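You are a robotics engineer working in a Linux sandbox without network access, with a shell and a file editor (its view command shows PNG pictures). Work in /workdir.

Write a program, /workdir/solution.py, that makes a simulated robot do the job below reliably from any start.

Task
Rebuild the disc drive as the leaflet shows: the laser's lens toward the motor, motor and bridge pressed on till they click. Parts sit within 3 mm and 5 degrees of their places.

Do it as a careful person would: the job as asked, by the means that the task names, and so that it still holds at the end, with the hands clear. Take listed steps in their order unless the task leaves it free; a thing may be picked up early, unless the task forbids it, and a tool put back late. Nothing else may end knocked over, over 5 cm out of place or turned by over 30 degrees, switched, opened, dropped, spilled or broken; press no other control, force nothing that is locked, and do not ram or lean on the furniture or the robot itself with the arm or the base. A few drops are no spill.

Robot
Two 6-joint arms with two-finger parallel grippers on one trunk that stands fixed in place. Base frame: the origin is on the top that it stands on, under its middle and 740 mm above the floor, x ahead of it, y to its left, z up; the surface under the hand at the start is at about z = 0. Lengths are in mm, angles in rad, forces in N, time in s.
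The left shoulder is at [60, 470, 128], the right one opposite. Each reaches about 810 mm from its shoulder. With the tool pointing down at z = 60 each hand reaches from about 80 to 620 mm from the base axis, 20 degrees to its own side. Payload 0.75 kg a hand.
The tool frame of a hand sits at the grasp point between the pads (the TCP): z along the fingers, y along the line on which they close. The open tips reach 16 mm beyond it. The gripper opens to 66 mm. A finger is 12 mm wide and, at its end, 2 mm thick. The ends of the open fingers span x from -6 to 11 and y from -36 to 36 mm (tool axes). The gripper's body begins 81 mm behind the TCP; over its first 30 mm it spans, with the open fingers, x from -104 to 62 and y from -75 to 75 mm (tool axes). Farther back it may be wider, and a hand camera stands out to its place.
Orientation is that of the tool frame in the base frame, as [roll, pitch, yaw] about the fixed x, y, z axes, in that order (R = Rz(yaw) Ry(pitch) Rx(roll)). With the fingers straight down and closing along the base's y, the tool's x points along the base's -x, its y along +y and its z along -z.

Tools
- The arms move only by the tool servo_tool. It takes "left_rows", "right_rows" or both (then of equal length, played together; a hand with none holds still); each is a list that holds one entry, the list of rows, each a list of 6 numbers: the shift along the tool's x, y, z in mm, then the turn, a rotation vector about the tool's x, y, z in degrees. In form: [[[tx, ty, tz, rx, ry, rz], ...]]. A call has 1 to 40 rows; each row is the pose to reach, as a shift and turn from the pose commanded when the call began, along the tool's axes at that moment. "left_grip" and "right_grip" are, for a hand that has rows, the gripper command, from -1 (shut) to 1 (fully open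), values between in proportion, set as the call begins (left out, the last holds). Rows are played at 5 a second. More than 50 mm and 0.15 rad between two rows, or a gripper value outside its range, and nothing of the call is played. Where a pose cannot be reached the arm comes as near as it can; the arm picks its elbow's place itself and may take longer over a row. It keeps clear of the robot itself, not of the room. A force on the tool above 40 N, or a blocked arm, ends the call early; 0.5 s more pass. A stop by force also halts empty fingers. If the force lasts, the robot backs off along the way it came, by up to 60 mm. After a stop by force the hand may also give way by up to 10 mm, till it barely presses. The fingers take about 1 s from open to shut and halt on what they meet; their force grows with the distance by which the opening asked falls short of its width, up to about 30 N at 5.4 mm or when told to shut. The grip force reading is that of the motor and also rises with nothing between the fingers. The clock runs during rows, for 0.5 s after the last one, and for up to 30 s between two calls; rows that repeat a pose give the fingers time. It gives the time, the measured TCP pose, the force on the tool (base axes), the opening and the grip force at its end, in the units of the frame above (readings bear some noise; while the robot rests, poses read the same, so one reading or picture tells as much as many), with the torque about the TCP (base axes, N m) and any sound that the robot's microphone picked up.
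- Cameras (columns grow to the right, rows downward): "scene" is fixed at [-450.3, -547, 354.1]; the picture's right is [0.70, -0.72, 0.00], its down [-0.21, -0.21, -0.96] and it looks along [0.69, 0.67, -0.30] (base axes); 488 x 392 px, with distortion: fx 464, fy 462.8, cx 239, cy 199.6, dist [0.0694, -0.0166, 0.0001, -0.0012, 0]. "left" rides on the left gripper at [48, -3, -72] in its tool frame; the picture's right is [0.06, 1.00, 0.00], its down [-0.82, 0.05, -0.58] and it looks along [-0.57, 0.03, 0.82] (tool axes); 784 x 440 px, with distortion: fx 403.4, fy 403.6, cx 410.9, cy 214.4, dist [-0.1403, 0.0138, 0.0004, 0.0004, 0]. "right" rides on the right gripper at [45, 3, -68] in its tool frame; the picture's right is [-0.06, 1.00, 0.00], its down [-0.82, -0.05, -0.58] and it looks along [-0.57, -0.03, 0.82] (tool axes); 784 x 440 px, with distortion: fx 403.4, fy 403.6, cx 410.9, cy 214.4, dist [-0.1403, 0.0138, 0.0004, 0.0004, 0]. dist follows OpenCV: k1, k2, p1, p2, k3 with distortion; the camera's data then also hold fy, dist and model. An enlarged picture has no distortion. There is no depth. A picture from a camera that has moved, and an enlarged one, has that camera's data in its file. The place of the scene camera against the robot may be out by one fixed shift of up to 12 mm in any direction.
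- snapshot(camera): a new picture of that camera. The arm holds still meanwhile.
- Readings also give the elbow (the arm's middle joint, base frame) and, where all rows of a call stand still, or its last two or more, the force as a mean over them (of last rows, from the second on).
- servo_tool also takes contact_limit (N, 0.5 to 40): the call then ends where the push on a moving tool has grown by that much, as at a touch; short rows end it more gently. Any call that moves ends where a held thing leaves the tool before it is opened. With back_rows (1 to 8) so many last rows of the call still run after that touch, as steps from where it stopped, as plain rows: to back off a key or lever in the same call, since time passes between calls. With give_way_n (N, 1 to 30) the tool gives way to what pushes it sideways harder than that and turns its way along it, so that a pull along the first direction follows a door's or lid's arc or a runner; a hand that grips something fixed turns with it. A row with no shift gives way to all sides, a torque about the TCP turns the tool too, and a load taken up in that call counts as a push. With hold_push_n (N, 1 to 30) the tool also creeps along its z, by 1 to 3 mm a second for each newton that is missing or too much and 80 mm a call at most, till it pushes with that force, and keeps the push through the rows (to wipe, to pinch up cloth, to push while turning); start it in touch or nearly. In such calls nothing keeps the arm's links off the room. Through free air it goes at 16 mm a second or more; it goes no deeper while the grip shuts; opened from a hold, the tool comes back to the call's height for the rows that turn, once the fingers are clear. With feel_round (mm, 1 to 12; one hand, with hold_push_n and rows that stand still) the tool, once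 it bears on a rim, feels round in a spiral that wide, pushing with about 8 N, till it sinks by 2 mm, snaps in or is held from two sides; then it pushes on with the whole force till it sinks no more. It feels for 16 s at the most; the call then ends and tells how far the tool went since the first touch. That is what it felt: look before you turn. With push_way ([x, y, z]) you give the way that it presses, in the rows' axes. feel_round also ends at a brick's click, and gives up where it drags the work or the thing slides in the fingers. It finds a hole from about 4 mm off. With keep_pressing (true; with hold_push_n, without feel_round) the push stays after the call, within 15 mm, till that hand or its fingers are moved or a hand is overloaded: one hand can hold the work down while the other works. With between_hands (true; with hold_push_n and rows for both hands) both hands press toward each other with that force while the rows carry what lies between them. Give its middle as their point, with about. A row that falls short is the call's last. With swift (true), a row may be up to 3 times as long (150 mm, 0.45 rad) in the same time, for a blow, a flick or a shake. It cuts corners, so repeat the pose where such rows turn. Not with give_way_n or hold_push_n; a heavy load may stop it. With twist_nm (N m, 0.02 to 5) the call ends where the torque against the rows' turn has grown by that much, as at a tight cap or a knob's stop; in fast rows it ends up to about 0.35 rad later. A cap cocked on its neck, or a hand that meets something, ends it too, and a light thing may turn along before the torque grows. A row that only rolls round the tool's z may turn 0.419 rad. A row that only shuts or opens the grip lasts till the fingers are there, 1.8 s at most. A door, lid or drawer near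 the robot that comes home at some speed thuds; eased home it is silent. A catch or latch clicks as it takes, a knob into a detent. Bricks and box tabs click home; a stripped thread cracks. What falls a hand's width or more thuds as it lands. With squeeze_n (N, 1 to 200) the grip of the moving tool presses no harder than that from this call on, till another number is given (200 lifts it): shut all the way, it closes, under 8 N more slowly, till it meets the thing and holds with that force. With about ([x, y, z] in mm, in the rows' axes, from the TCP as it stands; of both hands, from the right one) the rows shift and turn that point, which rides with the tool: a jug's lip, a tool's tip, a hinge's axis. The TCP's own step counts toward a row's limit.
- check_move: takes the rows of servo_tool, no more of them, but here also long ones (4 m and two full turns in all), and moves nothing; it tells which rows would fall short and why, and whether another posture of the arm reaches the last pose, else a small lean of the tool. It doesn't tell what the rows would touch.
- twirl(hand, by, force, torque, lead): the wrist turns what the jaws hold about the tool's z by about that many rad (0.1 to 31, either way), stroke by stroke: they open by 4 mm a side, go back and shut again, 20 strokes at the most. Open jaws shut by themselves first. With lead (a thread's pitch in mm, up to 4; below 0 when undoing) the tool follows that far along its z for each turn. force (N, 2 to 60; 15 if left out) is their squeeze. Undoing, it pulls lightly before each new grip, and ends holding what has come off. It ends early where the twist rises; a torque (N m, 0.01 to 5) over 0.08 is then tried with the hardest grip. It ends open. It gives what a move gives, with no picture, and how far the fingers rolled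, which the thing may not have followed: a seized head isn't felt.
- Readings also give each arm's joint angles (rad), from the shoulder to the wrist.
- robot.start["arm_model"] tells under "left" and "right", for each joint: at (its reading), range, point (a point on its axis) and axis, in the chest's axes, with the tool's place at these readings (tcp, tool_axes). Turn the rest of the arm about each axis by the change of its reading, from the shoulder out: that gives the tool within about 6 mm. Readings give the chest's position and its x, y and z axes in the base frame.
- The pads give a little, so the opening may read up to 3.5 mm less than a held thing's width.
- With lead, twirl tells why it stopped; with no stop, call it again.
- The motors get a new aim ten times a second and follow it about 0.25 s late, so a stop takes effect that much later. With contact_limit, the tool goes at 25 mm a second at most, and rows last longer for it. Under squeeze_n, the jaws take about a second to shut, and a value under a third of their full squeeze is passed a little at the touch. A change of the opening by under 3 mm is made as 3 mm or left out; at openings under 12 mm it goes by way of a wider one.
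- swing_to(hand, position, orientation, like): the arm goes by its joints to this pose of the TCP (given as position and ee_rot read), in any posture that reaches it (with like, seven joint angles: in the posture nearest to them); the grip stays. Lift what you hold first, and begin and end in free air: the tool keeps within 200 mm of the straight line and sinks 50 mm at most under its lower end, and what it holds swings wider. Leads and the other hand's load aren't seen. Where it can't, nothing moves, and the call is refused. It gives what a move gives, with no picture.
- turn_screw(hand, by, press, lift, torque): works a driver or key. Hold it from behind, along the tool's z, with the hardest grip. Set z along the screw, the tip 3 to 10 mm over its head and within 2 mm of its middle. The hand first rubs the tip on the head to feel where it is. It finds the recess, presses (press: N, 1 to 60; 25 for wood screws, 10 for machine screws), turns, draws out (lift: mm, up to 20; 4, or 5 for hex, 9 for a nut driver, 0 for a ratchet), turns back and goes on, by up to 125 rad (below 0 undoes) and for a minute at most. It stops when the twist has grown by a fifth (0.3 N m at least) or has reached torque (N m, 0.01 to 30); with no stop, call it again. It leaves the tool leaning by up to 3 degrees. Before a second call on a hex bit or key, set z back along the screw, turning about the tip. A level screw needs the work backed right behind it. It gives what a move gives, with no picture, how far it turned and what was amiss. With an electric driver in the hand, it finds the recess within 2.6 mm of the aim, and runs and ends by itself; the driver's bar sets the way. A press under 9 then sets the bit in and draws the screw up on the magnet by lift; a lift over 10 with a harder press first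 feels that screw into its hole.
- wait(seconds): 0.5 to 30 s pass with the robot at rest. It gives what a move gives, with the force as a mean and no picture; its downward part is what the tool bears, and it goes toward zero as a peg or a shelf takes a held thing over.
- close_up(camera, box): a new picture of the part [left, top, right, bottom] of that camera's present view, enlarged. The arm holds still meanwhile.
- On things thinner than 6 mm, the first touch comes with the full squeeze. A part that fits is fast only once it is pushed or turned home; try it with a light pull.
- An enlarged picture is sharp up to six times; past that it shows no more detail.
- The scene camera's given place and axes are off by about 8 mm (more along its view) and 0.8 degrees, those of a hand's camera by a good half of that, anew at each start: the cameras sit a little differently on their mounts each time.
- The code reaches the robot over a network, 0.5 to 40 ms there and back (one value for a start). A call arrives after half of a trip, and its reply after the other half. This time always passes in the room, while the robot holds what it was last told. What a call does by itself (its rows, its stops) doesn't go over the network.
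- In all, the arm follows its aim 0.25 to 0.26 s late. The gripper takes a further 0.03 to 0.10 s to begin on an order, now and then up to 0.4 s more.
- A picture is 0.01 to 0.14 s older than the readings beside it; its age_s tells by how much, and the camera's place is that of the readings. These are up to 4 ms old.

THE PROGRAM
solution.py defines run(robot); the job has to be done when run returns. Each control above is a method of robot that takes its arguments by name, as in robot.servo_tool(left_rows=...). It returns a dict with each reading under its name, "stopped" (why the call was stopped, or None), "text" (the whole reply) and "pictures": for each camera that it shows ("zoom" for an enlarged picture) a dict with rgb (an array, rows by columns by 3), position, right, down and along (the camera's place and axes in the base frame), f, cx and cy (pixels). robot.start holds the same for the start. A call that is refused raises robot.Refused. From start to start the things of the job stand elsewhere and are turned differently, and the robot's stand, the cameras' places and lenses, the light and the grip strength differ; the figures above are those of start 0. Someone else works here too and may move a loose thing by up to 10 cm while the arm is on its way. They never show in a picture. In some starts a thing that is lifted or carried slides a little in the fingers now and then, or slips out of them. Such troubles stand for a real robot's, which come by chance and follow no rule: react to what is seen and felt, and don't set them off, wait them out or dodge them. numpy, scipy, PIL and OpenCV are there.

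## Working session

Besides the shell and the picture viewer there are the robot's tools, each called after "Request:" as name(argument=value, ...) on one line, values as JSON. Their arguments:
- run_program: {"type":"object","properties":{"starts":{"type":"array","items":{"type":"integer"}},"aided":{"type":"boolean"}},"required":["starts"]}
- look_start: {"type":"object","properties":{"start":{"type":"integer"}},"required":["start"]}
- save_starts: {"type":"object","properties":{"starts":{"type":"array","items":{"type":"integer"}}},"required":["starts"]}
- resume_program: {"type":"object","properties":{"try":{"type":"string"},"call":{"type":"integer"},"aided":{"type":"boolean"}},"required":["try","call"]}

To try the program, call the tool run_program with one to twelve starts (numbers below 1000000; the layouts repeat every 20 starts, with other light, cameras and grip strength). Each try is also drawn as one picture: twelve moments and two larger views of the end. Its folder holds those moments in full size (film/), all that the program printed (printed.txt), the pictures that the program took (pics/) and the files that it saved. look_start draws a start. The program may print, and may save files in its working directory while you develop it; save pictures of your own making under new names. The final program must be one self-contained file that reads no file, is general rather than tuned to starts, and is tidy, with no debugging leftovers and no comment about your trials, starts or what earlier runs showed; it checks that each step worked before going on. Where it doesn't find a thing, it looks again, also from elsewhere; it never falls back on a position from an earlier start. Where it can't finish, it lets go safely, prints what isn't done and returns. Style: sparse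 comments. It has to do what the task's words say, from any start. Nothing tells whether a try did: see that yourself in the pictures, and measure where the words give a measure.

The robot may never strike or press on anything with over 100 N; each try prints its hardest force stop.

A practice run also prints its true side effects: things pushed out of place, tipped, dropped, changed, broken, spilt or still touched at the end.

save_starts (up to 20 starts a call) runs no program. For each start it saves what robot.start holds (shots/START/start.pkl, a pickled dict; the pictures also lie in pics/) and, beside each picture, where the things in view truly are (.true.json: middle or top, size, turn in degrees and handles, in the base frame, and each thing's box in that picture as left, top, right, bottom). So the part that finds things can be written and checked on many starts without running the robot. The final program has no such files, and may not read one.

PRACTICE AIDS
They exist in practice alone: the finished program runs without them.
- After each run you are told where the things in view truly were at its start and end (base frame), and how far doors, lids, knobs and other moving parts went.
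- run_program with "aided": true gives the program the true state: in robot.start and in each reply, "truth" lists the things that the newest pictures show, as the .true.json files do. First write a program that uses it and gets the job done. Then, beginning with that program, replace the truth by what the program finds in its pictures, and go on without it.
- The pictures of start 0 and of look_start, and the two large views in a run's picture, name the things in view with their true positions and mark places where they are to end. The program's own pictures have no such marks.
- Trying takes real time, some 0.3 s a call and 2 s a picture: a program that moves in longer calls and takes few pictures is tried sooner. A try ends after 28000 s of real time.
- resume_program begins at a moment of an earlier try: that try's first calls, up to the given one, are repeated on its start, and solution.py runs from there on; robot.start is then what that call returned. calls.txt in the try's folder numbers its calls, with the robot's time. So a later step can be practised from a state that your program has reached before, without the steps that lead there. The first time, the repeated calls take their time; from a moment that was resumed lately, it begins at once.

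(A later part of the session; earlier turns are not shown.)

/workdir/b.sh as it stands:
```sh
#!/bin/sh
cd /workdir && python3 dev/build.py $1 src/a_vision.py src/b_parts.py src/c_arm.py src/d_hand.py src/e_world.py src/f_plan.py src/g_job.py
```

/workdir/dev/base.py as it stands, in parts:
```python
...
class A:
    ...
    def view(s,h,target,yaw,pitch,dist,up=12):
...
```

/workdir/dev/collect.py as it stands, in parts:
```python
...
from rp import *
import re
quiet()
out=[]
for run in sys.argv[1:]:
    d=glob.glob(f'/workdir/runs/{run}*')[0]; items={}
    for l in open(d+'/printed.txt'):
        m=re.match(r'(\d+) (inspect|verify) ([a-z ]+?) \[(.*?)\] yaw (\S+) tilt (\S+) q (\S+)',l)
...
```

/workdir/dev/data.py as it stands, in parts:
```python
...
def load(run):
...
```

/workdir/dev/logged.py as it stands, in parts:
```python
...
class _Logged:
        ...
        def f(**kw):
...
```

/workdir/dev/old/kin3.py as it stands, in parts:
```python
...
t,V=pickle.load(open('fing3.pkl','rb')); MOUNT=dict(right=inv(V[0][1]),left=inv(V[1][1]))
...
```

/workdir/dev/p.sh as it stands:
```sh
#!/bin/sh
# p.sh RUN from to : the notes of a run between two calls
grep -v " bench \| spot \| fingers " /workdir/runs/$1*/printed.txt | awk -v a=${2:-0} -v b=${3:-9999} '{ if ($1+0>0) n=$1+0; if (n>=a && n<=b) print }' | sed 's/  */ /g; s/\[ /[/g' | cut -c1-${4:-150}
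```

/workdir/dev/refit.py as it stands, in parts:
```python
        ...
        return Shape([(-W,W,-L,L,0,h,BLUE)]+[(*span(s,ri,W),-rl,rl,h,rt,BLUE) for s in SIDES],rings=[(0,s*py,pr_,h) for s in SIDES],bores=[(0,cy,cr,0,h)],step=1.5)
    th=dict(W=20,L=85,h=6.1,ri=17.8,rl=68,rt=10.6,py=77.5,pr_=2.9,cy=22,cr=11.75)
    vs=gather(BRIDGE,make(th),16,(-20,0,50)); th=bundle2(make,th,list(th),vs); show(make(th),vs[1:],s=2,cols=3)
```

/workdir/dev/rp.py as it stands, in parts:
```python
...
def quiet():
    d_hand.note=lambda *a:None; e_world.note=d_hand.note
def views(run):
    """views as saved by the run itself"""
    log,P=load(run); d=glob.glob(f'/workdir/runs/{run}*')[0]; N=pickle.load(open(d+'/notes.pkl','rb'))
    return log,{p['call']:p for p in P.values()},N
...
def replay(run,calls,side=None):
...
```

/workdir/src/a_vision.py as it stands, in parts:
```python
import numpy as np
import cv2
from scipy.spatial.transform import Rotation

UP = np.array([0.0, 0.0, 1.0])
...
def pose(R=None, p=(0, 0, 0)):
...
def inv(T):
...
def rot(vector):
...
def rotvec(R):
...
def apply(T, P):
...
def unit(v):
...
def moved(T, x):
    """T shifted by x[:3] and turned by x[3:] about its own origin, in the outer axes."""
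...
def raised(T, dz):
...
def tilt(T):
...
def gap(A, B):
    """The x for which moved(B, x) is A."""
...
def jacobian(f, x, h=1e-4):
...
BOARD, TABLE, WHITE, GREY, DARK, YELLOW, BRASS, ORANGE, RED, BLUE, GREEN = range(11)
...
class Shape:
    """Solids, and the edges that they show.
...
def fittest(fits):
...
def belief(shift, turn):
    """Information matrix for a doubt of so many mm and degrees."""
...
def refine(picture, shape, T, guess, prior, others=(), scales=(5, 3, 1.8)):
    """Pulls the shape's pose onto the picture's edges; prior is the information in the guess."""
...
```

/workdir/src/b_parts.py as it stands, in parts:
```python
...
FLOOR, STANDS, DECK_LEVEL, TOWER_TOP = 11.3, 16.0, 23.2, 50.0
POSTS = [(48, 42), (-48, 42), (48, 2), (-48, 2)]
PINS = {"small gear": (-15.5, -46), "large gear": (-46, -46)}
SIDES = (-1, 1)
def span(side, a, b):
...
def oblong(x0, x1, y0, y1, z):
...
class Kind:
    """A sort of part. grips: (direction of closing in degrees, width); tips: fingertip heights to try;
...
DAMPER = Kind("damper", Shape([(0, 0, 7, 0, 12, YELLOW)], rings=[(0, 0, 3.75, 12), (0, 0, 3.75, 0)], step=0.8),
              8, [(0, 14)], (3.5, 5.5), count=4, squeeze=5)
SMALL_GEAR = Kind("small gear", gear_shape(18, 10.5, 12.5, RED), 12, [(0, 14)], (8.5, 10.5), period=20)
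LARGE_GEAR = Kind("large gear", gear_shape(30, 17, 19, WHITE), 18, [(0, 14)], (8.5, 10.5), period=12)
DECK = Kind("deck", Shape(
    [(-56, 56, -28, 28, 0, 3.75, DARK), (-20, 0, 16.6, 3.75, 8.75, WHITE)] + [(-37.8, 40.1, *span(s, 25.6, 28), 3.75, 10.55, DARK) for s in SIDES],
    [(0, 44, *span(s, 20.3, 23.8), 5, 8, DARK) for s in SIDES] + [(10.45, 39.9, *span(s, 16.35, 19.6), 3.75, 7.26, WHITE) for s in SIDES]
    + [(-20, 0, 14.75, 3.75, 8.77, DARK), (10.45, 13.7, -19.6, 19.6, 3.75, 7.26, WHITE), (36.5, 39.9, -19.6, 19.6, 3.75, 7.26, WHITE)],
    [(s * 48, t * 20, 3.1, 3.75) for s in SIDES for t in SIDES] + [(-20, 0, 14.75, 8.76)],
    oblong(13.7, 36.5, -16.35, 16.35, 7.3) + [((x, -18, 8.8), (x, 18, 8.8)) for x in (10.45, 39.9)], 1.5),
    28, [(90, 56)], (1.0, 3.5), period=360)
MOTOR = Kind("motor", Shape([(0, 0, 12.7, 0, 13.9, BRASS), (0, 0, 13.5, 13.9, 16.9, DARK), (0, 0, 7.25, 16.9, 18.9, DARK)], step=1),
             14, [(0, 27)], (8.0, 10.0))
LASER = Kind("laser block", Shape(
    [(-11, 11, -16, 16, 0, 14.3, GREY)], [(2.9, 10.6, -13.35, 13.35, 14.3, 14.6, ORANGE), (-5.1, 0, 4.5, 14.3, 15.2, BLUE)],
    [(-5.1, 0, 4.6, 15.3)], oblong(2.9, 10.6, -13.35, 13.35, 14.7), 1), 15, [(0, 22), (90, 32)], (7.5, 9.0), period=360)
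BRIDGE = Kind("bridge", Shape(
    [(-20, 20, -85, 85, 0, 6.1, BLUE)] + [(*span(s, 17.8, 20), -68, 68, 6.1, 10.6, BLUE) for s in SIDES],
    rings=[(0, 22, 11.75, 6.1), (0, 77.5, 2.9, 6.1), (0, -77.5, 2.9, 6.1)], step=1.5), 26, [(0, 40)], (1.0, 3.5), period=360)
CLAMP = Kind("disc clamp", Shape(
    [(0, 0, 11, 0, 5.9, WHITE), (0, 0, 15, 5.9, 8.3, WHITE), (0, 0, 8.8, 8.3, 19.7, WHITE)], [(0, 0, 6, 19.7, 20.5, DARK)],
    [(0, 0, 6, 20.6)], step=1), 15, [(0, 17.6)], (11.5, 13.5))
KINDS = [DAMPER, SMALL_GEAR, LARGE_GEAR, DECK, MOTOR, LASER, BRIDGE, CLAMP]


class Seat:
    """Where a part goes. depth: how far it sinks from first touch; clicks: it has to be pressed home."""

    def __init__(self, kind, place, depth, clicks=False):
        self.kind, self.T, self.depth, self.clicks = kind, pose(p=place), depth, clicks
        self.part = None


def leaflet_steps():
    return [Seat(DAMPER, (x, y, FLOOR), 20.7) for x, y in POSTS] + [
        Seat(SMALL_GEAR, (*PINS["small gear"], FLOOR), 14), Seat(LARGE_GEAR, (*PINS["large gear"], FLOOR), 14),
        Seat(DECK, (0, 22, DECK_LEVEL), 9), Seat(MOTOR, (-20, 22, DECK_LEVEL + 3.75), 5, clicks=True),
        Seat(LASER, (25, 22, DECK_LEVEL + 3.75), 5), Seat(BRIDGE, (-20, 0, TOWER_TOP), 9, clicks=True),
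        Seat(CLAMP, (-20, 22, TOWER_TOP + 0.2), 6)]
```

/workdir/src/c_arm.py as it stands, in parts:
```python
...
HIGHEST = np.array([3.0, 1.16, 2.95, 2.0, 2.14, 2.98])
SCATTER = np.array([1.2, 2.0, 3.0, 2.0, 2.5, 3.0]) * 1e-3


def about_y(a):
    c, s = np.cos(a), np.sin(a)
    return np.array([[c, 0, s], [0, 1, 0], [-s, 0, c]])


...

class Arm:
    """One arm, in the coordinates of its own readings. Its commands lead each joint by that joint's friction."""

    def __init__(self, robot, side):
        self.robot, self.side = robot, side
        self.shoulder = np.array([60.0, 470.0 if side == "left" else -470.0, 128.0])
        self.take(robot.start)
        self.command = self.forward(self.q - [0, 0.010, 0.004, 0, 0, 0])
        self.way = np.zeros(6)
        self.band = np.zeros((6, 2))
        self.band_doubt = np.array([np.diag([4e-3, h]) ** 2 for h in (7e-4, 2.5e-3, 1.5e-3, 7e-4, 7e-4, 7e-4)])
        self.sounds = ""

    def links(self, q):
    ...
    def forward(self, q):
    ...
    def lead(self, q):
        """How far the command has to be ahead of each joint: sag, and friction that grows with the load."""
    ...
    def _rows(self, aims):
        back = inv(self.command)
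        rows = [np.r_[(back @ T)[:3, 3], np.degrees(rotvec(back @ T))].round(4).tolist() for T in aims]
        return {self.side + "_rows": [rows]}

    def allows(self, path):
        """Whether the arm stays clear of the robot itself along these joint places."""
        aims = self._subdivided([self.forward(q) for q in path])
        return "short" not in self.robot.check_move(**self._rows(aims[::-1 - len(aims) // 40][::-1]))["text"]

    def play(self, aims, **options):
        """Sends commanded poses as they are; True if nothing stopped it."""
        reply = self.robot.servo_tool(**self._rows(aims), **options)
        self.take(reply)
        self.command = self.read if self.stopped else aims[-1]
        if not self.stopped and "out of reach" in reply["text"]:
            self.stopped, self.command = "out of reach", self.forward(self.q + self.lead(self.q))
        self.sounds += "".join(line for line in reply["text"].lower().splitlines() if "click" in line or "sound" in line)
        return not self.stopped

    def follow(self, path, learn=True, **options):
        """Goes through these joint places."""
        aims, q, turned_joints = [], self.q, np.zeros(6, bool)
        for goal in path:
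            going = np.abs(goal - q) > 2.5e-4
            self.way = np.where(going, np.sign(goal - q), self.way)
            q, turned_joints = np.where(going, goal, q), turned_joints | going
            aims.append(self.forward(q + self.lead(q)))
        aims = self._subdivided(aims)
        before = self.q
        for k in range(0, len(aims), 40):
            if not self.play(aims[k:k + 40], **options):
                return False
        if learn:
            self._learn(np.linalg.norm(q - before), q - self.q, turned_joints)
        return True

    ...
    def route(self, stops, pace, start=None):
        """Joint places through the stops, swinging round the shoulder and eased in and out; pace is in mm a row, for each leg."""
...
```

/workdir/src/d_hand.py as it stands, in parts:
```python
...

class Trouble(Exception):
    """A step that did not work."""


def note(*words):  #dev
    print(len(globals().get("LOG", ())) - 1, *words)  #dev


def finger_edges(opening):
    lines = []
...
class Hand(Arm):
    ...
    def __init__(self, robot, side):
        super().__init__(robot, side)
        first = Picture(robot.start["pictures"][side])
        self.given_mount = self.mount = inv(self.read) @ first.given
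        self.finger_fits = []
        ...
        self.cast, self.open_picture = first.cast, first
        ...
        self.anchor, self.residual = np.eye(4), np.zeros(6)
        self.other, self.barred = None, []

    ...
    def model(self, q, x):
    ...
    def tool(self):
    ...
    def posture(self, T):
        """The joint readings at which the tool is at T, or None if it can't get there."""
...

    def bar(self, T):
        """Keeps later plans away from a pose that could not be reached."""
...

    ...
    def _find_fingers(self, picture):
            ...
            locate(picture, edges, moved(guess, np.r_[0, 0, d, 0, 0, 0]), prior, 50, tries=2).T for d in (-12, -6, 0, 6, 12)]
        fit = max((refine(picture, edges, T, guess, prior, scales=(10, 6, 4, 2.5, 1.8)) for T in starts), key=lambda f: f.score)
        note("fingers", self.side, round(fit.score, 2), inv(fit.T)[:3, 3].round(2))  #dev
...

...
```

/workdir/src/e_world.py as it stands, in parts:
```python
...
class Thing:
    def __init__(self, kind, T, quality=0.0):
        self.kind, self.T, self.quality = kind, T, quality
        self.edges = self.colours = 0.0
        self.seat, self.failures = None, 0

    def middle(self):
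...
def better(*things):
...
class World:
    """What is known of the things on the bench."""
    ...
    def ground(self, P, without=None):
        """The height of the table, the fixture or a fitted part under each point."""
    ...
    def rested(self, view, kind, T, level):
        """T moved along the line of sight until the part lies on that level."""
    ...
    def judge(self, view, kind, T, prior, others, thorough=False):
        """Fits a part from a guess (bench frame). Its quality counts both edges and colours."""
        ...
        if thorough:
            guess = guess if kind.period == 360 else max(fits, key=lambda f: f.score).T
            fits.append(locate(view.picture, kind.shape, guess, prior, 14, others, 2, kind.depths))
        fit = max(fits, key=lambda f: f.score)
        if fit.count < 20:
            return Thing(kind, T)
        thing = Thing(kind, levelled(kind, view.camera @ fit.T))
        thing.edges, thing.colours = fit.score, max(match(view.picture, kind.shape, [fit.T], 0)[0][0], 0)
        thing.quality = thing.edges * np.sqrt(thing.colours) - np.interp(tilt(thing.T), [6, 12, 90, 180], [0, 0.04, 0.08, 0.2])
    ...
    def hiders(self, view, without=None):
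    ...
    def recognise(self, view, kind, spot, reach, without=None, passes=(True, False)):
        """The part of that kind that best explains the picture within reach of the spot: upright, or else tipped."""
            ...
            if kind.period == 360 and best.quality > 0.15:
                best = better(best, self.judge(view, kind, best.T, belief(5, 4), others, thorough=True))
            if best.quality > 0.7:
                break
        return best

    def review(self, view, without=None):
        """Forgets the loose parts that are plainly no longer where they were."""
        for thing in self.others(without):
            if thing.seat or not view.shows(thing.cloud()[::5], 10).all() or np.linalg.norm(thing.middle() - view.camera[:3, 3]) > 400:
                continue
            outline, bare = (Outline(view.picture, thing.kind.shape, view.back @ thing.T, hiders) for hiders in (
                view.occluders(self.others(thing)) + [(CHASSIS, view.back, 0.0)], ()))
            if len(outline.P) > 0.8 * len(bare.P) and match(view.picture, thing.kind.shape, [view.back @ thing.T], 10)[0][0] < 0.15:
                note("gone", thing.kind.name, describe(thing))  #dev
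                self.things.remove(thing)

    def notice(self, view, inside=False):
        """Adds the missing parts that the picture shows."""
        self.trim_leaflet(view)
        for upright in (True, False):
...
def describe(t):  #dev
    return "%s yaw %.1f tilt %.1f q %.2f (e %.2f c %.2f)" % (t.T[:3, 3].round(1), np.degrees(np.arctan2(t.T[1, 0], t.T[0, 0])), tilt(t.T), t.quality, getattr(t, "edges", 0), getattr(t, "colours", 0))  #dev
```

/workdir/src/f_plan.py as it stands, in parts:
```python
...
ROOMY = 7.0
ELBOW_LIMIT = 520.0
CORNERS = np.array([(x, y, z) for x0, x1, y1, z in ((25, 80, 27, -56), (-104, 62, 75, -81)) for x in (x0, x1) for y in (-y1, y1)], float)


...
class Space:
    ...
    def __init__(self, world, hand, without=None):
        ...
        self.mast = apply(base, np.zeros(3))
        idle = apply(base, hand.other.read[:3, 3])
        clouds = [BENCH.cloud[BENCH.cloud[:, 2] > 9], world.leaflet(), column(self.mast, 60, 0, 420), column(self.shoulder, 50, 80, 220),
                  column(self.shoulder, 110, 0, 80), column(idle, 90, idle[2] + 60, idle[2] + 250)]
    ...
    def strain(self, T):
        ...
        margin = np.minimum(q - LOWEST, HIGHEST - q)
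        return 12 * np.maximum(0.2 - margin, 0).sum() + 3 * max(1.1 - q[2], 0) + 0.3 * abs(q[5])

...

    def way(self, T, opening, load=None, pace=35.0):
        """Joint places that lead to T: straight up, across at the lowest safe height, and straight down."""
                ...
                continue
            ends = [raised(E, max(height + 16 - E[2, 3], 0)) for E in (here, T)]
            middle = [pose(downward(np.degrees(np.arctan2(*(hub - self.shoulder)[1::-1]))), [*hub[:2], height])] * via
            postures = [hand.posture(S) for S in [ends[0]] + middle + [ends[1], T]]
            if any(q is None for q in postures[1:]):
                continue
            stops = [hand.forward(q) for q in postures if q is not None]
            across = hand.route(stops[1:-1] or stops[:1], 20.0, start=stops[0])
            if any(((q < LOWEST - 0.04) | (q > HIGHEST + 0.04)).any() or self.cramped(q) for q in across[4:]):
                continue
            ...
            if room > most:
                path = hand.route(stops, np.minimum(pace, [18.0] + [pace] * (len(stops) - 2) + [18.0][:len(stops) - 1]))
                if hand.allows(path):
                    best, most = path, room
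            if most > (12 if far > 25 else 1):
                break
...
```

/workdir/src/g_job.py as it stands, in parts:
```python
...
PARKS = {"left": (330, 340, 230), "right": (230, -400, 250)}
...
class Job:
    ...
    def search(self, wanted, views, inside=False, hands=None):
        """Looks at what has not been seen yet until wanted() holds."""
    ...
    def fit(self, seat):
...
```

View /workdir/view/b.png

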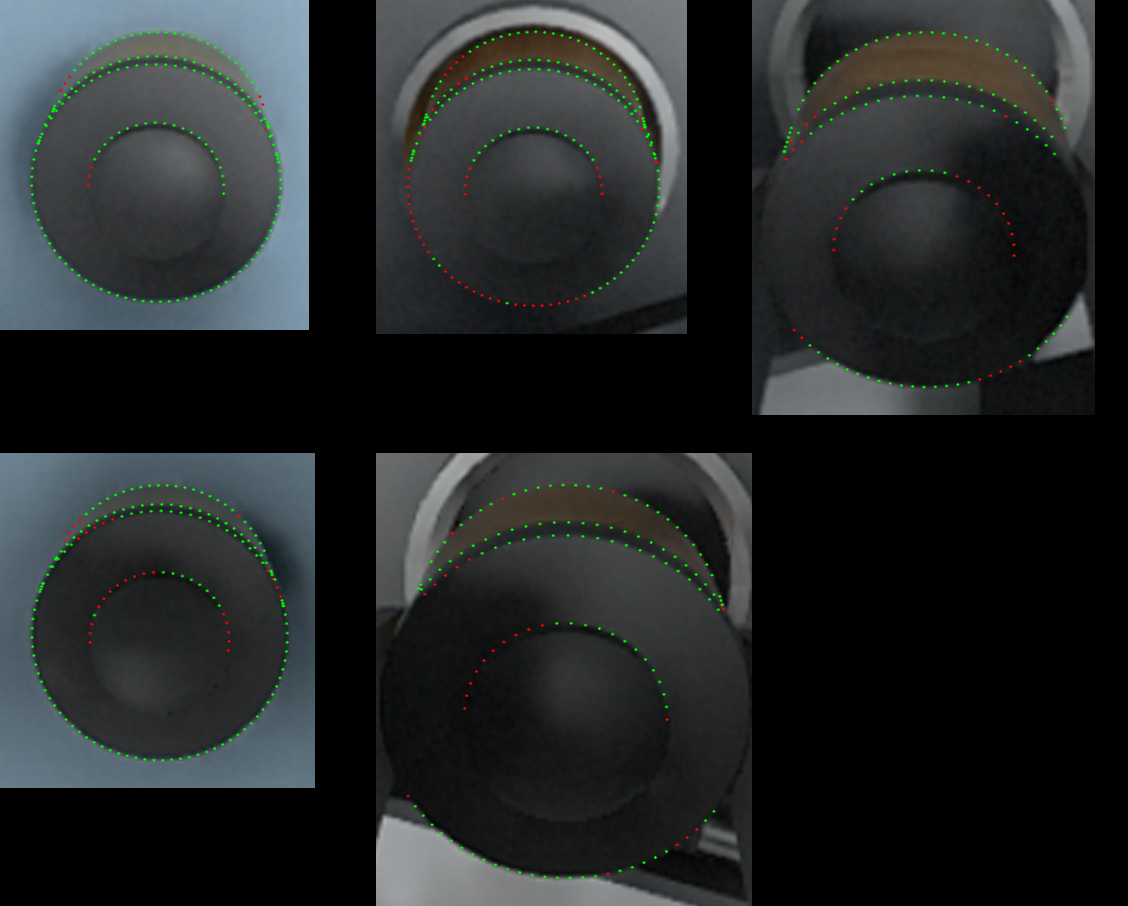

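View /workdir/view/c.png

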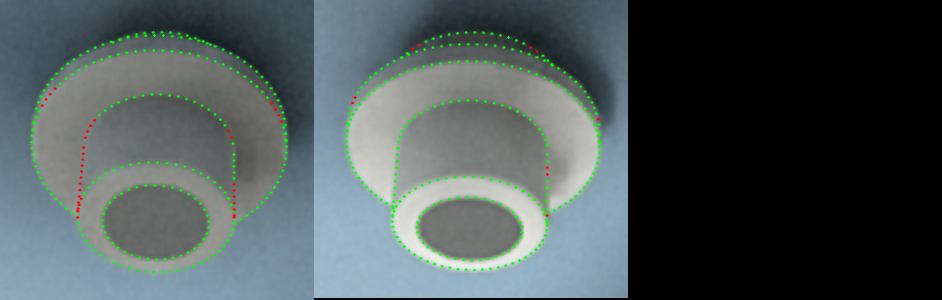

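```bash
cd /workdir/dev && sed -i "s/vs=gather(BRIDGE,make(th),16,(-20,0,50)); th=bundle2(make,th,list(th),vs)/vs=gather(BRIDGE,make(th),16,(-20,0,50),(438,441)); th=bundle2(make,th,[k for k in th if k not in('L','py')],vs)/; s/py=77.5,pr_=2.9,cy=22,cr=11.75/py=77.6,pr_=3,cy=22.2,cr=11.9/; s/rl=68,rt=10.6/rl=68,rt=11.2/" refit.py && python3 refit.py bridge
```

```text
013_start1 309 inspect score 0.77 [ 84.96 220.96  15.98] tilt 0.2
013_start1 330 inspect score 0.90 [ 84.81 220.43  16.06] tilt 0.2
013_start1 360 verify score 0.79 [-21.05  -0.4   49.51] tilt 0.1
013_start1 340 hand score 0.84 [-20.95  -1.55  69.62] tilt 1.4
013_start6 353 inspect score 0.82 [ 84.82 222.37  16.54] tilt 0.2
013_start6 356 inspect score 0.80 [ 84.93 221.7   16.39] tilt 0.1
013_start6 366 hand score 0.79 [-20.48   0.58  67.67] tilt 5.7
W=20.04(0.05), h=6.57(0.23), ri=17.73(0.04), rl=67.98(0.39), rt=11.81(0.28), pr_=3.01(0.11), cy=22.49(0.22), cr=11.94(0.04)
```

View /workdir/view/a.png

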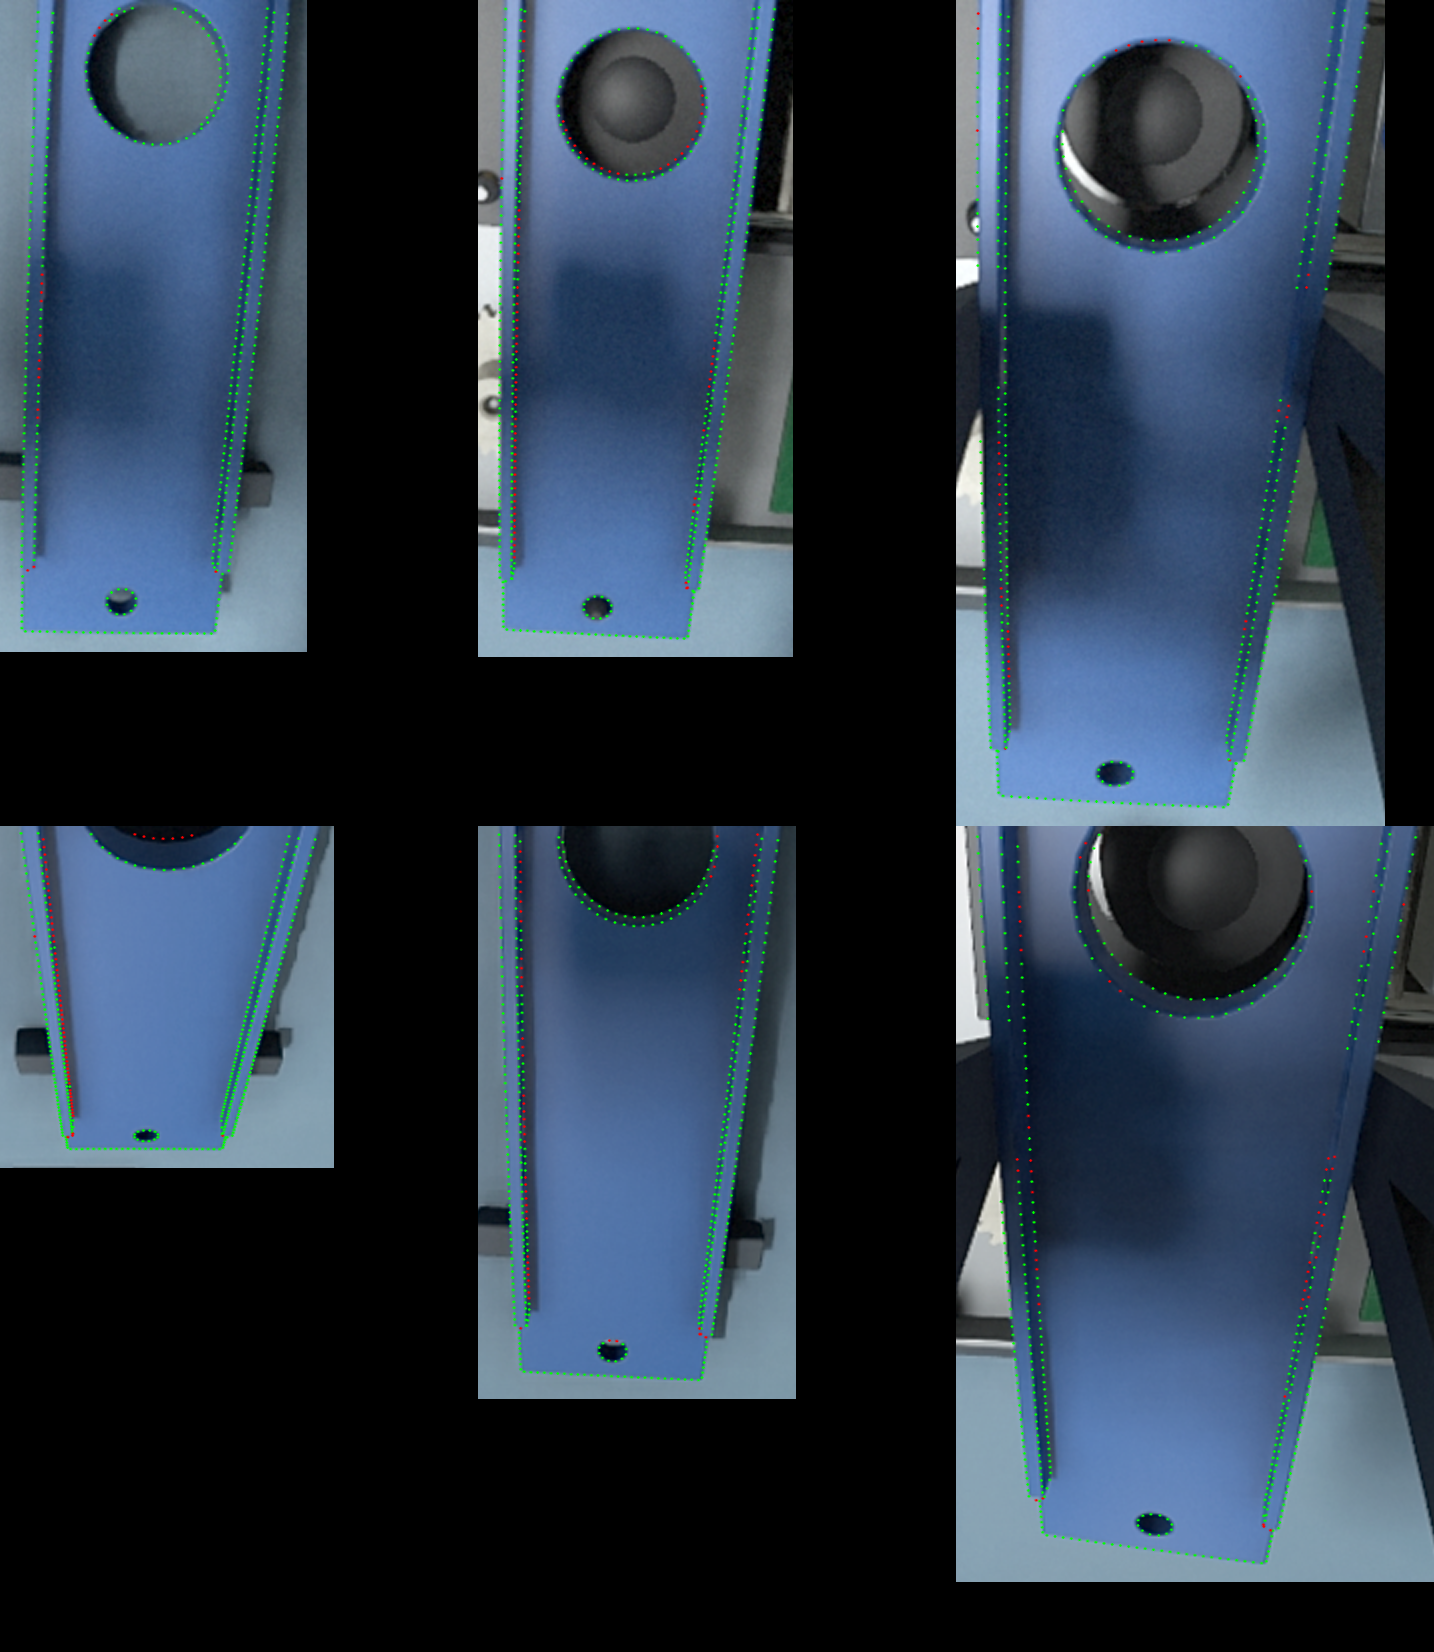

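```bash
cd /workdir/dev && python3 - <<'E'
import pickle,glob
for r in sorted(glob.glob('/workdir/runs/*/log.pkl')):
    log=pickle.load(open(r,'rb'))
    for i,(n,kw,rep) in enumerate(log):
        if rep.get('heard'): print(r.split('/')[3],i,repr(rep['heard']))
log=pickle.load(open('/workdir/runs/013_start1/log.pkl','rb'))
print(log[351][2]['text'][:1200]); print(log[351][2].keys())
E
./p.sh 013_start6 212 248 200; python3 cmds.py 013_start6 215 232
```

```text
013_start1 270 'snap'
013_start1 351 'snap'
013_start6 304 'snap'
013_start6 308 'pop'
time_s: 526.9
left_position: [205.3, 18.8, 67.3]
left_ee_rot: [3.112, -0.16, 1.545]
left_ft_force: [-1.7, 2.2, 23.3]
left_ft_torque: [0.5, 0.2, 0.05]
left_opening: 39.1
left_grasp_force: 31.8
left_joint angles: [1.292, 0.579, 0.0, 1.271, -0.079, 1.438, -0.291]
left_elbow: [119.1, 264.0, 346.8]
right_position: [227.6, -401.4, 246.7]
right_ee_rot: [3.131, -0.011, -2.754]
right_ft_force: [1.2, 0.3, 1.0]
right_ft_torque: [0.03, 0.02, -0.03]
right_opening: 38.8
right_grasp_force: 0.1
right_joint angles: [0.377, -0.581, 0.0, 2.035, 0.01, 1.698, -0.009]
right_elbow: [-46.9, -511.9, 411.8]
left joints allow a turn about the tool's z of: [2.618, -3.316]
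chest position: [0.2, -0.0, 128.1]
chest axes: [[1.0, 0.0, 0.0001], [0.0, 1.0, 0.0], [-0.0001, 0.0, 1.0]]
heard: snap
dict_keys(['stopped', 'text', 'time_s', 'left_position', 'left_ee_rot', 'left_ft_force', 'left_ft_torque', 'left_opening', 'left_grasp_force', 'left_joint angles', 'left_elbow', 'right_position', 'right_ee_rot', 'right_ft_force', 'right_ft_torque', 'right_opening', 'right_grasp_force', 'right_joint angles', 'right_elbow', "left joints allow a turn about the tool's z of", 'chest position', 'chest axes', 'heard', 'pictures'])
214 verify small gear [-15.9 -45.6 11.8] yaw 10.8 tilt 0.4 q 0.70 (e 0.77 c 0.81) off [-0.4 0.4 0.5]
214 ===== large gear t 323.9
214 plan right cost 4.9 seat tool [108. 33. 34.] [0.08 0.16 -0.98] [-0.42 -0.89 -0.17]
218 inspect large gear [108. 31.7 9.9] yaw 4.5 tilt 0.6 q 0.63 (e 0.83 c 0.58) moved [-0.2 -1.6 1.1]
218 plan right cost 3.0 seat tool [108. 32. 36.] [0.08 0.15 -0.98] [-0.42 -0.89 -0.17]
221 take miss [2.8 2.4 4.5] None [0.5 1.7 1.4]
223 plan right cost 4.9 seat tool [108. 32. 36.] [0.08 0.15 -0.98] [-0.42 -0.89 -0.17]
226 inspect large gear [107.8 31.6 10.3] yaw 4.4 tilt 0.7 q 0.59 (e 0.76 c 0.59) moved [-0.2 -0. 0.4]
226 plan right cost 2.9 seat tool [108. 32. 36.] [0.09 0.15 -0.98] [-0.42 -0.89 -0.17]
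229 take miss [0.3 -0.6 -0.2] None [-4.5 -8.7 1. ]
230 gripped 12.1 32.9
236 in hand large gear score 0.74 n 153 change [0.6 0. 0.4 -0.3 0.1 -0.7] open 12.1 True
236 line up [0.7 -0.7 25.3] turn 0.7
238 in hand large gear score 0.76 n 153 change [-0. -0.1 0.1 0.1 -0. 0.1] open 12.1 True
238 line up [0.9 1. 17. ] turn 0.9
241 in hand large gear score 0.75 n 153 change [0. 0. 0. -0.1 0. -0.1] open 12.1 True
241 line up [0.2 0.5 17.1] turn 1.1
243 in hand large gear score 0.76 n 145 change [1.4 -0. -0.4 0.1 5.6 -0.7] open 12.1 True
243 lowered to 6 [-0.2 -0.4 7.3] turn 5.9 force [-0.4 0.7 2. ] None 
245 in hand large gear score 0.75 n 147 change [-0.5 -0. -0.1 -0.1 -3.1 -0.4] open 12.1 True
245 lowered to -1.5 [0.1 -0.4 1.3] turn 2.7 force [0.4 -6.4 12. ] None 
248 verify large gear [-45.9 -46.1 11.9] yaw 8.0 tilt 0.1 q 0.28 (e 0.81 c 0.12) off [0.1 -0.1 0.6]
248 ===== deck t 369.2
248 plan left cost 15.4 rest tool [-57. 231. 35.] [0.58 -0.01 -0.82] [-0.82 0. -0.58]
216 r 8 dq [-148.7  326.5 -564.1  -12.7   59.7 -219.4] lead [ -4.  -10.1  -4.1   1.6  -3.4  -8.8] tau [-0.3  1.5  2.9 -0.1  2.2 -0. ] F [ -4.5 -10.   -1.5]  
217 r 2 dq [-0.2  0.3 -0.5  0.   0.2 -0.2] lead [ -3.8 -10.4  -3.6   1.6  -3.6  -8.6] tau [-0.2  0.7  1.7  0.   1.5  0. ] F [-3.  -6.3 -0.3]  
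220 r 6 dq [ -4.2  31.1  31.8   5.9 -63.1 -12.6] lead [-3.9 -5.8 -1.3  5.6 -3.  -3. ] tau [ 0.1 -0.8 -0.5  0.   0.   0. ] F [0.1 0.6 1.5]  
221 r 7 dq [ -3.5  30.4 -22.3   3.9 -20.8   0.1] lead [-0.4 -8.2  6.4  1.8 -5.9  1.7] tau [ 0.2 -0.8 -0.7  0.  -0.2 -0. ] F [0.5 1.7 1.4]  
222 r 2 dq [-1.1  3.1  5.   0.2 -9.1 -0.9] lead [ 0.7 -8.4  9.3  1.5 -7.6  3. ] tau [-0.1 -0.8 -0.3 -0.1  0.2 -0. ] F [-0.2 -0.7  1.7]  
223 r 7 dq [ -2.3 -53.3 -10.2   5.1  54.8  -1.7] lead [  1.5 -35.3  -7.1   0.3   1.4  -0.8] tau [ 0.7  0.3 -1.8  0.2 -2.1 -0. ] F [ 3.8  9.6 -1.7]  
225 r 3 dq [  5.3 -24.8   2.5  -6.1  41.1   4.5] lead [  2.5 -29.3 -12.8  -0.6   3.6  -0.2] tau [-0.3  1.8  0.3 -0.  -0.7  0. ] F [ 1.9  2.7 -3.7]  
228 r 7 dq [  0.7  43.8  19.6  -0.5 -63.4   2.4] lead [ 1.3 -1.  -1.8  1.   1.7 -3.3] tau [-0.2 -2.1 -1.3 -0.1 -0.1 -0. ] F [0.9 0.9 3.7]  
229 r 8 dq [ -1.1  32.6  -6.2  -0.2 -15.5  -3.8] lead [-2.  -6.  -4.   0.9 -9.6 -2.9] tau [-0.   0.5  2.2 -0.   2.1 -0. ] F [-4.5 -8.7  1. ]  
230 r 8 dq [-0.3  0.1  0.   0.2 -2.1 -0.3] lead [-1.7 -6.1 -4.   0.7 -7.5 -2.7] tau [ 0.3 -0.3  1.5  0.1  1.8  0. ] F [-4.4 -7.4  2.1]  
231 r 6 dq [  0.1  -2.3 -36.4  -2.8  40.4  -1.2] lead [ -3.2 -39.6  -3.6   8.1   1.7  -4.3] tau [ 0.1  0.9 -0.9 -0.  -1.5  0. ] F [ 3.1  6.2 -2.7]  
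```

```bash
cd /workdir && python3 - <<'E'
def edit(p,pairs):
    s=open(p).read()
    for a,b in pairs:
        assert s.count(a)==1,(p,a,s.count(a))
        s=s.replace(a,b)
    open(p,'w').write(s)
s=open('src/b_parts.py').read()
i=s.index('MOTOR = Kind'); j=s.index('KINDS = ')
s=s[:i]+'''MOTOR = Kind("motor", Shape(
    [(0, 0, 13.15, 0, 12.55, BRASS), (0, 0, 13.55, 12.55, 15.85, DARK)], [(0, 0, 7.35, 15.85, 17, DARK), (0, 0, 4, 17, 19.8, DARK)],
    [(0, 0, 7.38, 15.95)], step=1), 14, [(0, 27)], (7.5, 9.5))
LASER = Kind("laser block", Shape(
    [(-10.82, 10.82, -15.85, 15.85, 0, 14.8, GREY)], [(2.95, 10.66, -13.15, 13.15, 14.8, 15.1, ORANGE), (-5.1, 0, 4.4, 14.8, 15.3, BLUE)],
    [(-5.1, 0, 4.58, 15.5)], oblong(2.95, 10.66, -13.15, 13.15, 15.3), 1), 15, [(0, 22), (90, 32)], (7.5, 9.0), period=360)
BRIDGE = Kind("bridge", Shape(
    [(-20, 20, -85, 85, 0, 6.3, BLUE)] + [(*span(s, 17.75, 20), -68, 68, 6.3, 11.4, BLUE) for s in SIDES],
    rings=[(0, s * 77.6, 3, 6.3) for s in SIDES], step=1.5, bores=[(0, 22.3, 11.95, 0, 6.3)]), 26, [(0, 40)], (1.0, 3.5), period=360)
CLAMP = Kind("disc clamp", Shape(
    [(0, 0, 10.9, 0, 6.1, WHITE), (0, 0, 15.2, 6.1, 8.7, WHITE), (0, 0, 9, 8.7, 19.7, WHITE)], [(0, 0, 6.05, 19.7, 20, DARK)],
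    [(0, 0, 6.08, 20.3)], step=1), 15, [(0, 18)], (11.5, 13.5))
'''+s[j:]
i=s.index('class Seat:')
s=s[:i]+'''class Seat:
    """Where a part goes. depth: how far it sinks from first touch; base: the seat of the part that carries it;
    clicks: it has to be pressed home."""

    def __init__(self, kind, place, depth, base=None, clicks=False):
        self.kind, self.T, self.depth, self.base, self.clicks = kind, pose(p=place), depth, base, clicks
        self.part = None


def leaflet_steps():
    deck = Seat(DECK, (0, 22, DECK_LEVEL), 9)
    bridge = Seat(BRIDGE, (-20, 0, TOWER_TOP), 9, clicks=True)
    return [Seat(DAMPER, (x, y, FLOOR), 20.7) for x, y in POSTS] + [
        Seat(SMALL_GEAR, (*PINS["small gear"], FLOOR), 14), Seat(LARGE_GEAR, (*PINS["large gear"], FLOOR), 14), deck,
        Seat(MOTOR, (-20, 22, DECK_LEVEL + 3.75), 5, deck, clicks=True), Seat(LASER, (25.1, 22, DECK_LEVEL + 3.75), 5, deck), bridge,
        Seat(CLAMP, (-20, 22.3, TOWER_TOP + 0.2), 6, bridge)]
'''
open('src/b_parts.py','w').write(s)

edit('src/c_arm.py',[
('SCATTER = np','STIFFNESS = np.array([300.0, 300, 300, 110, 110, 110])\nSCATTER = np'),
('''def about_y(a):''','''class Trouble(Exception):
    """A step that did not work."""


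def about_y(a):'''),
('        self.sounds = ""\n','        self.sounds = []\n'),
('''        back = inv(self.command)
        rows = [np.r_[(back @ T)[:3, 3], np.degrees(rotvec(back @ T))].round(4).tolist() for T in aims]
        return''','''        rows, last = [], np.zeros(3)
        for T in inv(self.command) @ np.array(aims):
            turn = Rotation.from_matrix(T[:3, :3]).as_rotvec()
            last = min(turn, turn - 2 * np.pi * unit(turn), key=lambda v: np.linalg.norm(v - last))
            rows.append(np.r_[T[:3, 3], np.degrees(last)].round(4).tolist())
        return'''),
('''        return "short" not in self.robot.check_move(**self._rows(aims[::-1 - len(aims) // 40][::-1]))["text"]
''','''        try:
            return "short" not in self.robot.check_move(**self._rows(aims[::-1 - len(aims) // 40][::-1]))["text"]
        except self.robot.Refused:
            return False
'''),
('''        reply = self.robot.servo_tool(**self._rows(aims), **options)
''','''        try:
            reply = self.robot.servo_tool(**self._rows(aims), **options)
        except self.robot.Refused as refusal:
            raise Trouble("a move was refused: %s" % refusal)
'''),
('''        self.sounds += "".join(line for line in reply["text"].lower().splitlines() if "click" in line or "sound" in line)
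''','''        self.sounds += re.findall("snap|click|pop", str(reply.get("heard")))
        if reply.get("heard"): note("heard", reply["heard"])  #dev
'''),
('''range(0, len(aims), 40):
            if not self.play(aims[k:k + 40], **options):''','''range(0, len(aims), 20):
            if not self.play(aims[k:k + 20], **options):'''),
('''class Arm:''','''def note(*words):  #dev
    print(len(globals().get("LOG", ())) - 1, *words)  #dev
#dev
#dev
class Arm:'''),
])
edit('src/a_vision.py',[('import numpy as np\nimport cv2\n','import re\n\nimport cv2\nimport numpy as np\n')])
edit('src/d_hand.py',[
('''class Trouble(Exception):
    """A step that did not work."""


def note(*words):  #dev
    print(len(globals().get("LOG", ())) - 1, *words)  #dev


''',''),
('        self.other, self.barred = None, []','        self.barred = []'),
('''    def bar(self, T):''','''    def bear(self, force, point):
        """Bears straight down with so many newtons at a point of the tool. The joints are soft, so each is led by its share."""
        heights = jacobian(lambda q: apply(self.model(q, self.x) @ inv(self.mount), point)[2:], self.q)[0]
        torques = -force * heights / 1000
        self.way = np.clip(torques, -1, 1)
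        last, aim = self.command, self.forward(self.q + self.lead(self.q) + torques / STIFFNESS)
        n = 1 + int(np.linalg.norm(gap(aim, last)[:3]) / 6)
        return self.play([moved(last, gap(aim, last) * min(k / n, 1)) for k in range(1, n + 3)])

    def bar(self, T):'''),
('''        fit = max((refine(picture, edges, T, guess, prior, scales=(10, 6, 4, 2.5, 1.8)) for T in starts), key=lambda f: f.score)''',
 '''        fit = max((refine(picture, edges, T, guess, prior, scales=(10, 6, 4, 2.5, 1.8)) for T in starts), key=lambda f: f.score)'''),
])
edit('src/f_plan.py',[
('ELBOW_LIMIT = 520.0\n','ELBOW_LIMIT = 520.0\nPARKS = {"left": (330, 340, 230), "right": (230, -400, 250)}\n'),
('''        idle = apply(base, hand.other.read[:3, 3])
''','''        idle = apply(base, PARKS["right" if hand.side == "left" else "left"])
'''),
('3 * max(1.1 - q[2], 0)','6 * max(1.1 - q[2], 0)'),
('''    def way(self, T, opening''','''    def ascent(self, E, height):
        """Stops that take the fingertips from E up to that height: straight up as far as the arm reaches, then drawing in or out."""
        rise = max(height + 16 - E[2, 3], 0)
        top, inward = raised(E, rise), unit((self.shoulder - E[:3, 3]) * [1, 1, 0])
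        if rise == 0 or self.hand.posture(top) is not None:
            return [top]
        lower = [raised(E, z) for z in np.arange(rise - 10, 0, -10)]
        drawn = [pose(top[:3, :3], top[:3, 3] + d * inward) for d in (25, -25, 50, -50, 80, -80, 120)]
        lower, drawn = ([S for S in stops if self.hand.posture(S) is not None][:1] for stops in (lower, drawn))
        return (lower or [E]) + drawn

    def way(self, T, opening'''),
('''            ends = [raised(E, max(height + 16 - E[2, 3], 0)) for E in (here, T)]
''',''),
('''            postures = [hand.posture(S) for S in [ends[0]] + middle + [ends[1], T]]
            if any(q is None for q in postures[1:]):
                continue
            stops = [hand.forward(q) for q in postures if q is not None]
            across = hand.route(stops[1:-1] or stops[:1], 20.0, start=stops[0])
''','''            postures = [hand.posture(S) for S in self.ascent(here, height) + middle + self.ascent(T, height)[::-1] + [T]]
            if any(q is None for q in postures[1:]):
                continue
            stops = [hand.read if q is None else hand.forward(q) for q in postures]
            across = hand.route(stops[1:-1], 20.0, start=stops[0])
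'''),
('''np.minimum(pace, [18.0] + [pace] * (len(stops) - 2) + [18.0][:len(stops) - 1]))''','''np.minimum(pace, [18.0] + [pace] * (len(stops) - 2) + [18.0]))'''),
('if most > (12 if far > 25 else 1):','if most > (14 if far > 25 else 1):'),
])
edit('src/e_world.py',[
('''            guess = guess if kind.period == 360 else max(fits, key=lambda f: f.score).T
''','''            guess = guess if kind.period == 360 else fittest(fits).T
'''),
('''        fit = max(fits, key=lambda f: f.score)
''','''        fit = fittest(fits)
'''),
('''        thing.edges, thing.colours = fit.score, max(''','''        thing.merit, thing.edges, thing.colours = fit.merit, fit.score, max('''),
('self.edges = self.colours = 0.0','self.merit = self.edges = self.colours = 0.0'),
('''                best = better(best, self.judge(view, kind, best.T, belief(5, 4), others, thorough=True))
            if best.quality > 0.7:
                break
        return best
''','''                best = better(best, self.judge(view, kind, best.T, belief(5, 4), others, thorough=True))
            if best.quality > 0.7:
                break
        return best

    def settled(self, view, thing, without):
        """A slight tilt is hard to see, so a part that fits about as well lying level is taken to be level."""
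        kind, T = thing.kind, thing.T
        if tilt(T) > 10:
            return thing
        R = rot(unit(np.cross(T[:3, 2], UP)) * np.radians(tilt(T))) @ T[:3, :3]
        level = pose(R, thing.middle() - R @ kind.shape.centre)
        floors = np.r_[0, 8, FLOOR, STANDS if kind.large else 8, self.ground(thing.middle(), without)]
        floor = floors[np.argmin(np.abs(floors - level[2, 3]))]
        doubt = view.height_doubt if abs(floor - level[2, 3]) < 3 + view.height_doubt else None
        level = self.judge(view, kind, self.rested(view, kind, level, floor) if doubt else level,
                           belief([4, 4, doubt or 4], [0.4, 0.4, 5]), self.hiders(view, without), thorough=True)
        return level if level.merit > thing.merit - 0.07 else thing
'''),
('''"%s yaw %.1f tilt %.1f q %.2f (e %.2f c %.2f)" % (t.T[:3, 3].round(1), np.degrees(np.arctan2(t.T[1, 0], t.T[0, 0])), tilt(t.T), t.quality, getattr(t, "edges", 0), getattr(t, "colours", 0))''',
 '''"%s yaw %.1f tilt %.1f q %.2f (e %.2f m %.2f c %.2f)" % (t.T[:3, 3].round(1), np.degrees(np.arctan2(t.T[1, 0], t.T[0, 0])), tilt(t.T), t.quality, t.edges, t.merit, t.colours)'''),
])
E
cat > dev/t_ins.py <<'E'
from rp import *
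quiet()
for run,calls in(('013_start1',{252:MOTOR,284:LASER,309:BRIDGE,330:BRIDGE,364:CLAMP,367:CLAMP}),('013_start6',{218:LARGE_GEAR,226:LARGE_GEAR,285:MOTOR,320:LASER,353:BRIDGE,356:BRIDGE})):
    V,F=replay(run,sorted(calls)); txt=open(glob.glob(f'/workdir/runs/{run}*')[0]+'/printed.txt').read()
    import re
    for n,k in calls.items():
        p=np.array(re.search(r'\n%d inspect [a-z ]+\[(.*?)\]'%n,txt)[1].split(),float); W=World(); t=time.time()
        s=W.recognise(V[n],k,p+k.shape.centre,35 if k.large else 20); s2=W.settled(V[n],s,None)
        print(n,k.name,describe(s),'\n      ->',describe(s2),round(time.time()-t,1),round(V[n].height_doubt,1))
E
sed -i 's/d_hand.note=lambda \*a:None; e_world.note=d_hand.note/d_hand.note=lambda *a:None; e_world.note=d_hand.note/' dev/rp.py; cd dev && python3 t_ins.py
```

```text
252 motor [  96.2 -253.1    7.9] yaw -2.2 tilt 0.6 q 0.72 (e 0.84 m 0.84 c 0.72) 
      -> [  96.2 -253.1    8.1] yaw -2.1 tilt 0.3 q 0.72 (e 0.85 m 0.84 c 0.72) 0.2 0.9
284 laser block [ -29.1 -286.9    8.5] yaw 49.8 tilt 0.7 q 0.74 (e 0.88 m 0.87 c 0.71) 
      -> [ -29.1 -286.9    8.5] yaw 49.9 tilt 0.5 q 0.74 (e 0.88 m 0.87 c 0.71) 0.5 0.9
309 bridge [ 85.6 238.9  17.3] yaw -0.2 tilt 4.1 q 0.45 (e 0.60 m 0.54 c 0.57) 
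      -> [ 85.2 238.6  16.7] yaw -0.2 tilt 0.7 q 0.42 (e 0.56 m 0.53 c 0.56) 3.0 1.0
330 bridge [ 84.9 220.6  16.3] yaw -0.0 tilt 0.7 q 0.68 (e 0.90 m 0.90 c 0.58) 
      -> [ 84.8 220.6  16.4] yaw -0.0 tilt 0.4 q 0.68 (e 0.90 m 0.89 c 0.58) 2.7 0.8
364 disc clamp [  -7.4 -193.6    7.9] yaw 3.8 tilt 0.4 q 0.47 (e 0.71 m 0.72 c 0.43) 
      -> [  -7.6 -193.4    8.2] yaw 3.9 tilt 0.3 q 0.51 (e 0.78 m 0.79 c 0.44) 0.5 0.9
367 disc clamp [  -7.9 -194.2    8.2] yaw 4.0 tilt 0.1 q 0.69 (e 0.92 m 0.92 c 0.55) 
      -> [  -7.8 -194.4    8. ] yaw 4.0 tilt 0.1 q 0.69 (e 0.92 m 0.92 c 0.55) 0.5 0.8
218 large gear [107.8  31.8  10. ] yaw 4.4 tilt 0.9 q 0.63 (e 0.83 m 0.81 c 0.57) 
      -> [107.8  31.8  10.1] yaw 4.4 tilt 0.8 q 0.63 (e 0.83 m 0.82 c 0.58) 0.4 0.8
226 large gear [107.8  31.7  10.3] yaw 4.4 tilt 0.7 q 0.59 (e 0.76 m 0.74 c 0.59) 
      -> [107.7  31.7  10.4] yaw 4.4 tilt 0.7 q 0.59 (e 0.76 m 0.76 c 0.59) 0.4 0.8
285 motor [-99.3 145.7   8.1] yaw 79.4 tilt 1.1 q 0.64 (e 0.73 m 0.72 c 0.77) 
      -> [-99.3 145.7   8.1] yaw 79.4 tilt 0.9 q 0.64 (e 0.73 m 0.73 c 0.76) 0.2 0.8
320 laser block [ -66.6 -281.     7.8] yaw -28.0 tilt 1.0 q 0.79 (e 0.89 m 0.87 c 0.78) 
      -> [ -66.6 -281.     7.8] yaw -28.0 tilt 0.7 q 0.80 (e 0.90 m 0.88 c 0.78) 0.3 0.8
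353 bridge [ 81.2 108.5  14.9] yaw -4.9 tilt 1.0 q 0.11 (e 0.20 m 0.20 c 0.32) 
      -> [ 81.2 109.1  14.8] yaw -4.8 tilt 0.0 q 0.11 (e 0.19 m 0.18 c 0.33) 2.0 1.0
356 bridge [ 85.7 179.3   8.6] yaw -179.9 tilt 3.4 q 0.35 (e 0.49 m 0.44 c 0.51) 
      -> [ 86.  186.1   8.9] yaw -180.0 tilt 0.6 q 0.34 (e 0.48 m 0.42 c 0.50) 3.3 0.8
```

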